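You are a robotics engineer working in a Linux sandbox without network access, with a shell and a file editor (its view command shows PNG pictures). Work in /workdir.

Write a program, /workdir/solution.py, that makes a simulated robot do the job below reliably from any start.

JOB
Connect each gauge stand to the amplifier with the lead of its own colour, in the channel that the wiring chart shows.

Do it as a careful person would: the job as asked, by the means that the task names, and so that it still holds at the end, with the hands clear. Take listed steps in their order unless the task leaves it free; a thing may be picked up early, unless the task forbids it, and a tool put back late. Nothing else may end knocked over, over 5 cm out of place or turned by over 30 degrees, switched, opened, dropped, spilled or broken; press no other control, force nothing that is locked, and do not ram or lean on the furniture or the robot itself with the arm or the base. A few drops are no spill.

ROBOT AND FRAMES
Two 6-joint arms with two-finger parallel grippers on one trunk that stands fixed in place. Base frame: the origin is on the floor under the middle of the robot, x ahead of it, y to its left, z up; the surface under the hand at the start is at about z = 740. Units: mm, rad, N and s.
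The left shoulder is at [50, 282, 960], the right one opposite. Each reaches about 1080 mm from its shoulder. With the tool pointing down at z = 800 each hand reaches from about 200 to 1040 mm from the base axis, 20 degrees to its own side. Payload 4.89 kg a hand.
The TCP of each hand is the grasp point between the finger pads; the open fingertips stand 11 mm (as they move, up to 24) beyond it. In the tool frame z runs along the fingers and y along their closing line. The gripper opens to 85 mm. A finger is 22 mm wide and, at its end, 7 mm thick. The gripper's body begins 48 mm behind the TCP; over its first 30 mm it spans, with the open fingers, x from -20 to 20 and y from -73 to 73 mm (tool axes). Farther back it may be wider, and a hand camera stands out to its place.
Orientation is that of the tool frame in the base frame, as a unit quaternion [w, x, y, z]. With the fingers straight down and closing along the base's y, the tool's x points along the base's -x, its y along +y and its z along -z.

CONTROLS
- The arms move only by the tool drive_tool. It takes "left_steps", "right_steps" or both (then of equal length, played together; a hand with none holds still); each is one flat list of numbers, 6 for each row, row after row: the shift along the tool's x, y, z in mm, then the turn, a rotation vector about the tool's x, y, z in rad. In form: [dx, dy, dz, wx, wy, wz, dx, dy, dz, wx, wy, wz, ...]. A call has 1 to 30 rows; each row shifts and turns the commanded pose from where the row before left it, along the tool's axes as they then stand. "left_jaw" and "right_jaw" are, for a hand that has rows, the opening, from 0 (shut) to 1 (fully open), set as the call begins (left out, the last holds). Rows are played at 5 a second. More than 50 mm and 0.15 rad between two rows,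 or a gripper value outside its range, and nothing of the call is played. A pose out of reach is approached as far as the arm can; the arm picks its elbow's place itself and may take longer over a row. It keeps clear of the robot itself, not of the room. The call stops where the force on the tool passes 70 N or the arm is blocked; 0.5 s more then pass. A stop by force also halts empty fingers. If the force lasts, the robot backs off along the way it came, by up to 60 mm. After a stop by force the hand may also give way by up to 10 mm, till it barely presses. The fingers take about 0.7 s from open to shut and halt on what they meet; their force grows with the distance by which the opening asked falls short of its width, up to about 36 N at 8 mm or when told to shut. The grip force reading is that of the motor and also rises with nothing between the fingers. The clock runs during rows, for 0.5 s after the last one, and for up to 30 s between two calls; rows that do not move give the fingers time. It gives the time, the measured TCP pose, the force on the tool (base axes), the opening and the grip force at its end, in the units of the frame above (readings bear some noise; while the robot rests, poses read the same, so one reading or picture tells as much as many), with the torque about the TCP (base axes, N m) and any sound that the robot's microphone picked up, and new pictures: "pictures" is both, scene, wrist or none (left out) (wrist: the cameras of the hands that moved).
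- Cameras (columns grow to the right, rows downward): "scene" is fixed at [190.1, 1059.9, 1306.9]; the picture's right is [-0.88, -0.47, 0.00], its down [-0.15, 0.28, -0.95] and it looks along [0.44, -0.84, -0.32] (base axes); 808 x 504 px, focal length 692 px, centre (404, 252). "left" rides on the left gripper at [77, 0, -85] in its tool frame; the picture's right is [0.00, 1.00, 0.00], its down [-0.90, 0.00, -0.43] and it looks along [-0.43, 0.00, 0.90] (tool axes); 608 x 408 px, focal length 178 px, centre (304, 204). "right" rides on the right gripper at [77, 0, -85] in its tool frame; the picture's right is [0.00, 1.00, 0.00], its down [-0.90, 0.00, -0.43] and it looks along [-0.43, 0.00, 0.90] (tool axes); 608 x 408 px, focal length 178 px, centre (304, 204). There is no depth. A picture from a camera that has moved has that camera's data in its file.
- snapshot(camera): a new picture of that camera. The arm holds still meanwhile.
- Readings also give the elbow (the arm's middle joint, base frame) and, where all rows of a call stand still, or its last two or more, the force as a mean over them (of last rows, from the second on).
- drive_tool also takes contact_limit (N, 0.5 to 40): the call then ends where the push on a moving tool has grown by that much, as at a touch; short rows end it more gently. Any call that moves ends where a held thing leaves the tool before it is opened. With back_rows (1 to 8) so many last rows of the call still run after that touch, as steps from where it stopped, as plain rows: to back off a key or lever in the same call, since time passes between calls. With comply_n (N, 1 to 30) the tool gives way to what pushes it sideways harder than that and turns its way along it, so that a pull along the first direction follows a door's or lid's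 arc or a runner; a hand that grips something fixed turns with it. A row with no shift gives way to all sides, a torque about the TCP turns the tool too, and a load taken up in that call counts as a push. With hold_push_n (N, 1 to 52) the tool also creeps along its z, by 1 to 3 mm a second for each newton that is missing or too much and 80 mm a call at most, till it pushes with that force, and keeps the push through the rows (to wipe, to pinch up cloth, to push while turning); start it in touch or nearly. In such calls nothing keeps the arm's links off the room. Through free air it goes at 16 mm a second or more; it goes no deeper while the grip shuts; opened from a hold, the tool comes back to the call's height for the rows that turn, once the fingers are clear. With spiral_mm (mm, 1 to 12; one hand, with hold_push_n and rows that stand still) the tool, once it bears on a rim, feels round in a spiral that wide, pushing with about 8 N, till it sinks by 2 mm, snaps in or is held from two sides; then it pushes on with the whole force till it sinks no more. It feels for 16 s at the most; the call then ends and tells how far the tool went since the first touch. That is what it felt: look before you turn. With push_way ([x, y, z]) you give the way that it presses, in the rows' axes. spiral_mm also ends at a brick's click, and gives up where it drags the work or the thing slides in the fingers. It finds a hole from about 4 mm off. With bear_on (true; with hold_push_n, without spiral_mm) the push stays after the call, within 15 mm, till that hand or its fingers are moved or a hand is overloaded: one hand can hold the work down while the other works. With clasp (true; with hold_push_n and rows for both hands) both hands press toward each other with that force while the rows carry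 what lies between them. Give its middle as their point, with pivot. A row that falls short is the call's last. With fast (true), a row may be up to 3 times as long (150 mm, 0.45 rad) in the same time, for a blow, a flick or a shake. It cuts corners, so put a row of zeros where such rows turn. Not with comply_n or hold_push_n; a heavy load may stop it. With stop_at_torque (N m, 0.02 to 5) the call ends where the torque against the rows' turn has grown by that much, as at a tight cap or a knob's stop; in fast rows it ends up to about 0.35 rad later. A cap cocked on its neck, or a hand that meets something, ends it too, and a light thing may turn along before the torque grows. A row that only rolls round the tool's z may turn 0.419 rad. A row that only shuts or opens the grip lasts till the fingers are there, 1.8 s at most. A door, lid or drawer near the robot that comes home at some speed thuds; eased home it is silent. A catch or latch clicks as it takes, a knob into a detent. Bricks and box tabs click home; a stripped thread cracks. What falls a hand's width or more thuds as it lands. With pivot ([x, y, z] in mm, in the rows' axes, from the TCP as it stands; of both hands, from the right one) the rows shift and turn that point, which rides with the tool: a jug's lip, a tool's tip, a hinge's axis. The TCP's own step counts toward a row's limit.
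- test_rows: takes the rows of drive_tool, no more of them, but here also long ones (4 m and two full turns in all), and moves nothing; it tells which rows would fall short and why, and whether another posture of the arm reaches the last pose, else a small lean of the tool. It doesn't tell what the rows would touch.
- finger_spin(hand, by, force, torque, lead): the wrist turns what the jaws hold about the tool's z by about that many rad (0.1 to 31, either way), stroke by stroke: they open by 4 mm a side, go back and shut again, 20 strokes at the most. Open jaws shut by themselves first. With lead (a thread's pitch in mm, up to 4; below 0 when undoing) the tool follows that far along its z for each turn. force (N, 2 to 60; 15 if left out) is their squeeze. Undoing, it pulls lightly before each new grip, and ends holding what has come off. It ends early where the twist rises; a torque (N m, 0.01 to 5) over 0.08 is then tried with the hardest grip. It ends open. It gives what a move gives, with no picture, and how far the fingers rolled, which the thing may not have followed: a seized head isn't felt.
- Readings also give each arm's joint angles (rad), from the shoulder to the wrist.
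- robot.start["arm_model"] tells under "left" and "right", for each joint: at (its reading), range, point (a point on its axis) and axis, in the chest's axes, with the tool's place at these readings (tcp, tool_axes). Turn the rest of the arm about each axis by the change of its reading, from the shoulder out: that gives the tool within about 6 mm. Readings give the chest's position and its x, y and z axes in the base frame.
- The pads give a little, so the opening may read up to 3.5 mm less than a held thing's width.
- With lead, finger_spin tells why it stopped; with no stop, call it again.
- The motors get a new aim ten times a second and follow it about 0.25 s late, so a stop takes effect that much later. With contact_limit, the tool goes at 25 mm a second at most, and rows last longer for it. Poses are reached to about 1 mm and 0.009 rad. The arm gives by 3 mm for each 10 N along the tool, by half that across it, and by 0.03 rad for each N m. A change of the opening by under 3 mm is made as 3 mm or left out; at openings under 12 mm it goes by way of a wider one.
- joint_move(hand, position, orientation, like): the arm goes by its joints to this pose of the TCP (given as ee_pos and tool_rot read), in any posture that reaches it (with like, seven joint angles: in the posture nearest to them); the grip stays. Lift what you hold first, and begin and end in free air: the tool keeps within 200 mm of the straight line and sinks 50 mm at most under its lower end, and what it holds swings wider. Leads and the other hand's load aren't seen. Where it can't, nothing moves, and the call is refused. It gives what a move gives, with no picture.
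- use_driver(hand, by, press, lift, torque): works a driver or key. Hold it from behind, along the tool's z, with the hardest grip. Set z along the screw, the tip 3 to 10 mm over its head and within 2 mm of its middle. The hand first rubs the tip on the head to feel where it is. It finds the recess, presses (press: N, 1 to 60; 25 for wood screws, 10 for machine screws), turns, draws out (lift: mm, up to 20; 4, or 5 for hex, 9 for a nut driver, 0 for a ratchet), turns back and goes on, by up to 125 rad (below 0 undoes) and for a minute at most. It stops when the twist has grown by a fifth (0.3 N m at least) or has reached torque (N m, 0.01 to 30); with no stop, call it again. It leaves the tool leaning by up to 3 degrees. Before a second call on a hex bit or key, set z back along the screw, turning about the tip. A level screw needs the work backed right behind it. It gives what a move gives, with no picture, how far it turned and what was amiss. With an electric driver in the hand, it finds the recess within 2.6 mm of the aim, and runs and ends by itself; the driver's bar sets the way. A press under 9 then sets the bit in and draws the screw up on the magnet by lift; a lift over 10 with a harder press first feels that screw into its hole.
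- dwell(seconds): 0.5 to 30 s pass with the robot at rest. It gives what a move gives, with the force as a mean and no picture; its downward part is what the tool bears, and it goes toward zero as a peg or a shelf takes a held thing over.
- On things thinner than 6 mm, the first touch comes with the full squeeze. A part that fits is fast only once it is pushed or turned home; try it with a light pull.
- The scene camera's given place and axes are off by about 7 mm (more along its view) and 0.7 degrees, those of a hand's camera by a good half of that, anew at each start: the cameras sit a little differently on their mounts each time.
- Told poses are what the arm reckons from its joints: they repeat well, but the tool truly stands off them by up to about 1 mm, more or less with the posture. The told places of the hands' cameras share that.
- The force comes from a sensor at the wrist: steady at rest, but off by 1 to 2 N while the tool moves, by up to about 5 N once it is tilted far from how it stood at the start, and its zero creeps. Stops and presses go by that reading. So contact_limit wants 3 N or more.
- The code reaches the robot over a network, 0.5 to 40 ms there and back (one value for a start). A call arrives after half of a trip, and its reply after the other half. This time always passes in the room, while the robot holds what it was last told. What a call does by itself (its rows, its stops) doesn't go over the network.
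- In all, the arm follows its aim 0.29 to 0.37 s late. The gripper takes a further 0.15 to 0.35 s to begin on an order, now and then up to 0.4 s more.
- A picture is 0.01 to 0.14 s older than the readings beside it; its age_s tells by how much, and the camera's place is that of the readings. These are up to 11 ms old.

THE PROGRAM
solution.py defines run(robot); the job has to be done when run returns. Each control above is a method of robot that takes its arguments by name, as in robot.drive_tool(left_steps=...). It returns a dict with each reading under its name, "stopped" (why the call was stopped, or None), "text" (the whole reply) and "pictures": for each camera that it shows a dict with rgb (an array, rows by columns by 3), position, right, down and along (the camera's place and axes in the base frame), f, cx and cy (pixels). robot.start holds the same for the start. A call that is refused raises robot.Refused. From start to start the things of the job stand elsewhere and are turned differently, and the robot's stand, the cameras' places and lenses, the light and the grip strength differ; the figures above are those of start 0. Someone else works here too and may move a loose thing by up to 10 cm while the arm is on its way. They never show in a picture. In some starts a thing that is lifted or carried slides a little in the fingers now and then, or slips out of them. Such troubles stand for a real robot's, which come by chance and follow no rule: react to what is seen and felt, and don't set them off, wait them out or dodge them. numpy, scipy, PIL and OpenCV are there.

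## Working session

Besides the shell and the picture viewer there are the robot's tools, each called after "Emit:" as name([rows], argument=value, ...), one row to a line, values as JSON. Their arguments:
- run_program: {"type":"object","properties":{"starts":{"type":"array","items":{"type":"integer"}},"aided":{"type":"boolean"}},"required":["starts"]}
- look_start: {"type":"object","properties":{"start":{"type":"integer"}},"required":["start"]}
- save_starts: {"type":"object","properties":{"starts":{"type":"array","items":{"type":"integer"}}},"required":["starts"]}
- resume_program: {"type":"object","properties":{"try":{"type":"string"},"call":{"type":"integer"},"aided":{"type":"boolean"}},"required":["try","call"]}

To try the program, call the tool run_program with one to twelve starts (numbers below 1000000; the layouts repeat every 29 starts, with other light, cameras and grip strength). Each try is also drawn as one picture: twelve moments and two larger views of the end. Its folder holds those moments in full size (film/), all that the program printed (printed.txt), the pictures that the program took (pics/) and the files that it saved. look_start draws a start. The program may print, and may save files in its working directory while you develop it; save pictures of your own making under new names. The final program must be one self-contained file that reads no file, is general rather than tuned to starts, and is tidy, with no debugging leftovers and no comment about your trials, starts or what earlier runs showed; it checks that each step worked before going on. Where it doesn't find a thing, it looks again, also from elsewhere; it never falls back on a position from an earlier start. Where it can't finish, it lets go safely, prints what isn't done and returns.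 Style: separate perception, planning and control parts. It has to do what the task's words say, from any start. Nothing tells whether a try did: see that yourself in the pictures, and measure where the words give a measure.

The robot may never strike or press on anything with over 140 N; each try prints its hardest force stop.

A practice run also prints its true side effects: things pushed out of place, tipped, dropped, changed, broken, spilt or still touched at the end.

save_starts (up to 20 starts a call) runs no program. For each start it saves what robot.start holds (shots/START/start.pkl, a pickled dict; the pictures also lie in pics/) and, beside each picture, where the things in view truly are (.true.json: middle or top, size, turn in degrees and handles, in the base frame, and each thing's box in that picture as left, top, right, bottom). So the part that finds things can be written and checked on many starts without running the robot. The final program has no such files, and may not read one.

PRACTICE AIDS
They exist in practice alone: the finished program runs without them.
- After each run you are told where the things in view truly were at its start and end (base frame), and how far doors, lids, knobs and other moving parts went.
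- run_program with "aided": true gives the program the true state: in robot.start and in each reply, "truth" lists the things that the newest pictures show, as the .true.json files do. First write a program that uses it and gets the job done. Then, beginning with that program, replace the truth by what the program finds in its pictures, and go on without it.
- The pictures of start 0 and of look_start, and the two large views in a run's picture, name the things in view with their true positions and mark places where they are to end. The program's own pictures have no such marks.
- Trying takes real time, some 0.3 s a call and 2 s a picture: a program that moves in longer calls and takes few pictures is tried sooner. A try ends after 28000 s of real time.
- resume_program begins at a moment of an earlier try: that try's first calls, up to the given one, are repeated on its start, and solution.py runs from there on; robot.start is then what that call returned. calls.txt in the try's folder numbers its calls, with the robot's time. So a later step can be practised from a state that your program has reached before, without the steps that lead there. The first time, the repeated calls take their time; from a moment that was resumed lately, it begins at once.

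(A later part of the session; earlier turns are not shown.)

```bash
cd /workdir/dev; grep -n "passed its limit\|blocked" ../runs/017_*/notes.txt | cut -c1-260; python s.py '017_*' -t | grep -v "^#[0-9]* p[0-9]* \(hoist\|sweep\)" | awk '/^==/ || /\[/ || /RELAY/ || /st\{/ || /held/ || /off/' | cut -c1-250 | head -90
```

```text
../runs/017_start119/notes.txt:226:   #139 t319.2 rt616 press_home/push R[814.6, -59.4, 806.9] F[-0.9, 0.7, 7.5] w3.1 e0.0/0.000  stopped in row 3 (right hand): the force on the tool passed its limit at 70 N (the readings are from after the stop); the commande
../runs/017_start124/notes.txt:233:   #144 t326.7 rt681 press_home/push L[767.5, 70.9, 804.3] F[1.3, -2.0, 3.7] w6.5 e0.0/0.000  stopped in row 3 (left hand): the force on the tool passed its limit at 70 N (the readings are from after the stop); the commanded 
../runs/017_start125/notes.txt:649:   #396 t942.7 rt2066 press_home/push L[768.2, 365.1, 807.0] F[-2.0, -1.6, 3.9] w3.6 e0.0/0.000  stopped in row 4 (left hand): the force on the tool passed its limit at 70 N (the readings are from after the stop); the command
../runs/017_start126/notes.txt:132:   #88 t235.1 rt466 press_home/push R[839.5, -374.0, 803.1] F[-1.9, -0.7, 0.8] w7.2 e0.0/0.000  stopped in row 3 (right hand): the force on the tool passed its limit at 70 N (the readings are from after the stop); the command
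../runs/017_start131/notes.txt:487:   #303 t696.2 rt1448 press_home/push L[760.2, 21.8, 807.3] F[-0.2, -0.2, 5.9] w3.1 e0.0/0.000  stopped in row 4 (left hand): the force on the tool passed its limit at 70 N (the readings are from after the stop); the commande
== 017_start117
#54 p19 g(786,-225,100)->g1 R t28 s-165 RELAYg(712,-280,100)
#149 p37 b(766,86,-19)->a4 L off[0.2, -1.4] F15/d19.7 pressB F9/d19.4 SNAP F22/d27.4
#348 p57 r(711,-427,-66)->r1 R RELAYr(652,-400,-66) st{b1:3}
#362 p60 r(653,-400,-67)->r1 L t28 held(-3,-1°) off[1.5, -0.7] SNAP F16/d25.7
== 017_start119
#186 p34 b(771,39,-68)->a4 L off[0.2, 1.3] F9/d30.1 pressB F8/d29.2 SNAP F10/d31.1
#250 p39 y(695,432,-103)->a1 L a33 RELAYy(700,360,-103) => a1 L t20 s0 a0 o29 off[-0.1, 1.3] F9/d31.0 pressB F12/d30.7 SNAP F11/d31.7 st{b1:3}
#319 p45 y(817,328,41)->y1 L t28 SNAP F16/d28.3 st{b1:3}
#346 p50 r(698,-511,90)->a2 R off[0.0, 1.7] F10/d30.9 pressB F6/d29.2 SNAP F12/d30.2
#408 p55 r(783,-406,-76)->r1 R s-180 RELAYr(712,-340,-76)
#423 p58 r(712,-344,-79)->r1 L t28 => r1 L t28 s0 a-6 o29 held(-5,-6°) SNAP F11/d29.2
== 017_start121
#172 p34 b(780,194,0)->a4 L t28 held(-3,-1°) F14/d21.7 pressB F7/d21.1 SNAP F48/d31.3 st{a4:-6,a3:-6}
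#236 p39 y(644,507,-90)->a1 L off[-1.5, 0.5] F13/d30.4 pressB F6/d28.9 SNAP F8/d29.4 st{a4:-6,a3:-5}
#298 p44 y(738,508,58)->y1 L SNAP F18/d29.7 st{a4:-6,a3:-6}
#332 p49 r(645,-414,90)->a2 R off[0.1, 1.4] F13/d30.1 pressB F8/d29.0 SNAP F9/d30.4 st{a4:-6,a3:-6}
#392 p54 r(706,-319,-61)->r1 L SNAP F15/d29.5 st{a4:-6,a3:-6,a2:-3}
== 017_start124
#265 p49 r(635,-583,105)->a2 R a33 RELAYr(652,-480,105) => a2 R t20 s0 a0 o29 SNAP F15/d29.6
#297 p55 r(751,-459,-56)->r1 R t35 s34 a7 held(-3,0°) F19/d24.7 press F9/d23.4 SNAP F28/d27.3
== 017_start125
#134 p29 g(793,-89,102)->g1 L s-180 RELAYg(712,-120,102)
#286 p47 y(821,517,46)->y1 L F20/d20.5 press F8/d19.9 SNAP F20/d27.7 st{a1:3}
#358 p57 r(765,-339,-70)->r1 L t35 a-6 held(-4,-0°) F23/d19.3 press F10/d19.7 SNAP F41/d28.6
== 017_start126
#50 p19 g(754,-246,88)->g1 R t35 s-25 lean14 F19/d20.4 press F8/d19.9 SNAP F39/d27.9 st{g1:3}
#158 p29 b(745,-32,-101)->b1 R t28 s165 a7 RELAYb(664,0,-101)
#172 p32 b(662,-8,-118)->b1 L SNAP F10/d28.7 st{g1:3}
#230 p42 y(655,385,-101)->a1 L a33 RELAYy(616,380,-101) => a1 L t20 s0 a0 o29 F16/d21.4 pressB F10/d19.4 SNAP F22/d27.5
#289 p48 y(755,298,44)->y1 R t28 a-6 => y1 R t35 s0 a-6 o29 held(-0,4°) SNAP F9/d28.5
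#318 p53 r(641,-556,97)->a2 R F17/d19.9 pressB F8/d18.3 SNAP F39/d18.5 st{g1:4}
#370 p58 r(758,-508,-63)->r1 R F20/d21.5 press F7/d20.4 SNAP F29/d28.0 st{g1:3}
== 017_start128
#97 p24 g(762,-227,74)->a3 R held(0,4°) F19/d22.0 pressB F8/d18.7 SNAP F36/d19.6
#240 p44 y(817,357,44)->y1 L s-180 RELAYy(736,340,44)
#254 p47 y(738,341,53)->y1 R t28 SNAP F12/d29.0 st{y1:3}
#281 p52 r(697,-513,88)->a2 R held(0,4°) F17/d21.8 pressB F9/d19.7 SNAP F21/d28.0
#336 p57 r(751,-420,-67)->r1 R RELAYr(676,-380,-67)
#351 p60 r(675,-380,-68)->r1 L t28 SNAP F16/d28.0 st{y1:3}
== 017_start129
#51 p19 g(738,-63,71)->g1 R a-42 RELAYg(664,-80,71)
#110 p27 g(697,-110,53)->a3 R F15/d21.3 pressB F6/d19.8 SNAP F15/d27.7 st{g1:None}
#166 p32 b(738,40,-81)->b1 L SNAP F15/d29.9 st{g1:None}
#301 p47 y(739,344,40)->y1 L F18/d20.3 press F6/d18.5 SNAP F34/d30.5 st{g1:None}
#347 p52 r(643,-461,89)->a2 R F16/d22.0 pressB F7/d20.3 SNAP F51/d25.4 st{g1:None}
#406 p57 r(725,-372,-59)->r1 L t35 SNAP F15/d28.2 st{g1:None}
== 017_start130
#136 p29 b(742,45,-93)->b1 R t35 s146 RELAYb(664,80,-93) => b1 R t28 s134 a0 o57 RELAYb(664,80,-93)
#177 p37 b(700,66,-87)->a4 L SNAP F10/d28.5 st{b1:3}
#205 p42 y(657,428,-101)->a1 L s-34 a7 => a1 L t20 s0 a0 o29 F15/d18.8 pressB F8/d17.3 SNAP F27/d27.5 st{b1:3}
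#262 p47 y(746,344,47)->y1 L SNAP F15/d28.2 st{y1:3}
#293 p52 r(649,-509,90)->a2 R held(0,4°) SNAP F12/d28.3 st{b1:3}
#318 p57 r(712,-432,-63)->r1 R RELAYr(652,-400,-63) st{y1:3,b1:3}
#332 p60 r(664,-428,-98)->r1 R RELAYr(628,-380,-98) st{y1:3}
#348 p63 r(628,-381,-100)->r1 L t28 lean-14 ! ! SNAP F13/d28.1 st{r1:4}
== 017_start131
#56 p19 g(743,-160,102)->g1 R t35 a-6 => g1 R t28 s-15 a0 o35 held(0,4°) SNAP F12/d27.9
#82 p24 g(682,-182,100)->a3 R F19/d19.0 pressB F7/d18.1 F53/d22.8 [#129 green plug did not snap home]
 st{a3:8} pressB F5/d21.3 SNAP F16/d27.0
#322 p56 y(755,413,63)->y1 L t28 ! ! SNAP F14/d27.5 ? st{y1:inf} ? st{y1:inf} st{y1:3}
#357 p65 r(647,-512,100)->a2 R off[1.1, 1.5] F19/d23.6 pressB F9/d24.7 F33/d33.3 [#416 red plug did not snap home]
 ? st{y1:inf,a2:7} ? st{y1:inf,a2:7} st{y1:3,a2:7} pressB F8/d25.1 SNAP F18/d31.1 ? st{y1:inf,g1:3} ? st{y1:inf,g1:3}
#487 p92 r(753,-445,-57)->r1 R F18/d20.9 press F6/d18.5 SNAP F19/d27.8 ? st{y1:inf} ? st{y1:inf} st{y1:3}
== 017_start136
== 017_start142
#49 p19 g(763,-253,72)->g1 R t28 s-34 a-6 => g1 R t35 s-25 a-6 o40 held(3,-3°) F21/d11.1 [#66 green pin jams in its socket]
#100 p29 g(740,-403,1)->a3 R [#109 green lead caught on something] [#110 green lead caught on something]
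#118 p33 g(742,-410,1)->a3 R t28 [#127 green lead caught on something] [#128 green lead caught on something]
#136 p37 g(746,-424,11)->a3 R a-6 [#144 something lies under fingers]
#151 p40 g(750,-431,13)->a3 R => a3 R t20 s0 a-6 o29 held(-5,0°) SNAP F11/d28.4
#272 p55 y(643,381,-106)->a1 L a33 RELAYy(652,300,-106) => a1 L t20 s0 a0 o29 SNAP F9/d28.0
#302 p61 y(755,276,44)->y1 R F18/d19.3 press F10/d17.6 F34/d33.7 [#348 yellow plug did not snap home]
 press F1/d33.2 F0/d33.2 [#390 yellow plug did not snap home]
 st{a4:3} press F2/d33.2 F0/d33.1 [#430 yellow plug did not snap home]
 st{a1:4}
#449 p100 r(645,-560,89)->a2 R F19/d20.3 pressB F6/d19.1 SNAP F11/d27.7 st{a1:4}
#505 p105 r(728,-490,-70)->r1 R SNAP F18/d26.5 st{a1:4,r1:3}
#534 p110 lim25 None st{a1:4}
#539 p112 lim25 None st{a1:4,a4:-4,y1:-4}
#542 p114 lim25 None [#542 no plug that can be taken was found] st{a1:4,a4:-3,r1:3}
#545 p116 lim25 None st{a1:3,a4:-3,y1:-3}
#550 p118 lim25 None st{a1:3,a4:-4,y1:-4}
#554 p120 lim25 None [#554 no plug that can be taken was found] st{a1:6,r1:3}
#557 p122 lim25 None st{a1:4,a4:-3,r1:4}
#562 p124 lim25 None st{a1:4,a4:-3}
#565 p126 lim25 None [#565 no plug that can be taken was found] st{a1:3,a4:-3,r1:3,y1:-4}
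#568 p128 lim25 None st{a1:4,a4:-4,y1:-4}
#573 p130 lim25 None st{a1:4,a4:-4,r1:3,y1:-4}
#577 p132 lim25 None [#577 no plug that can be taken was found]
```

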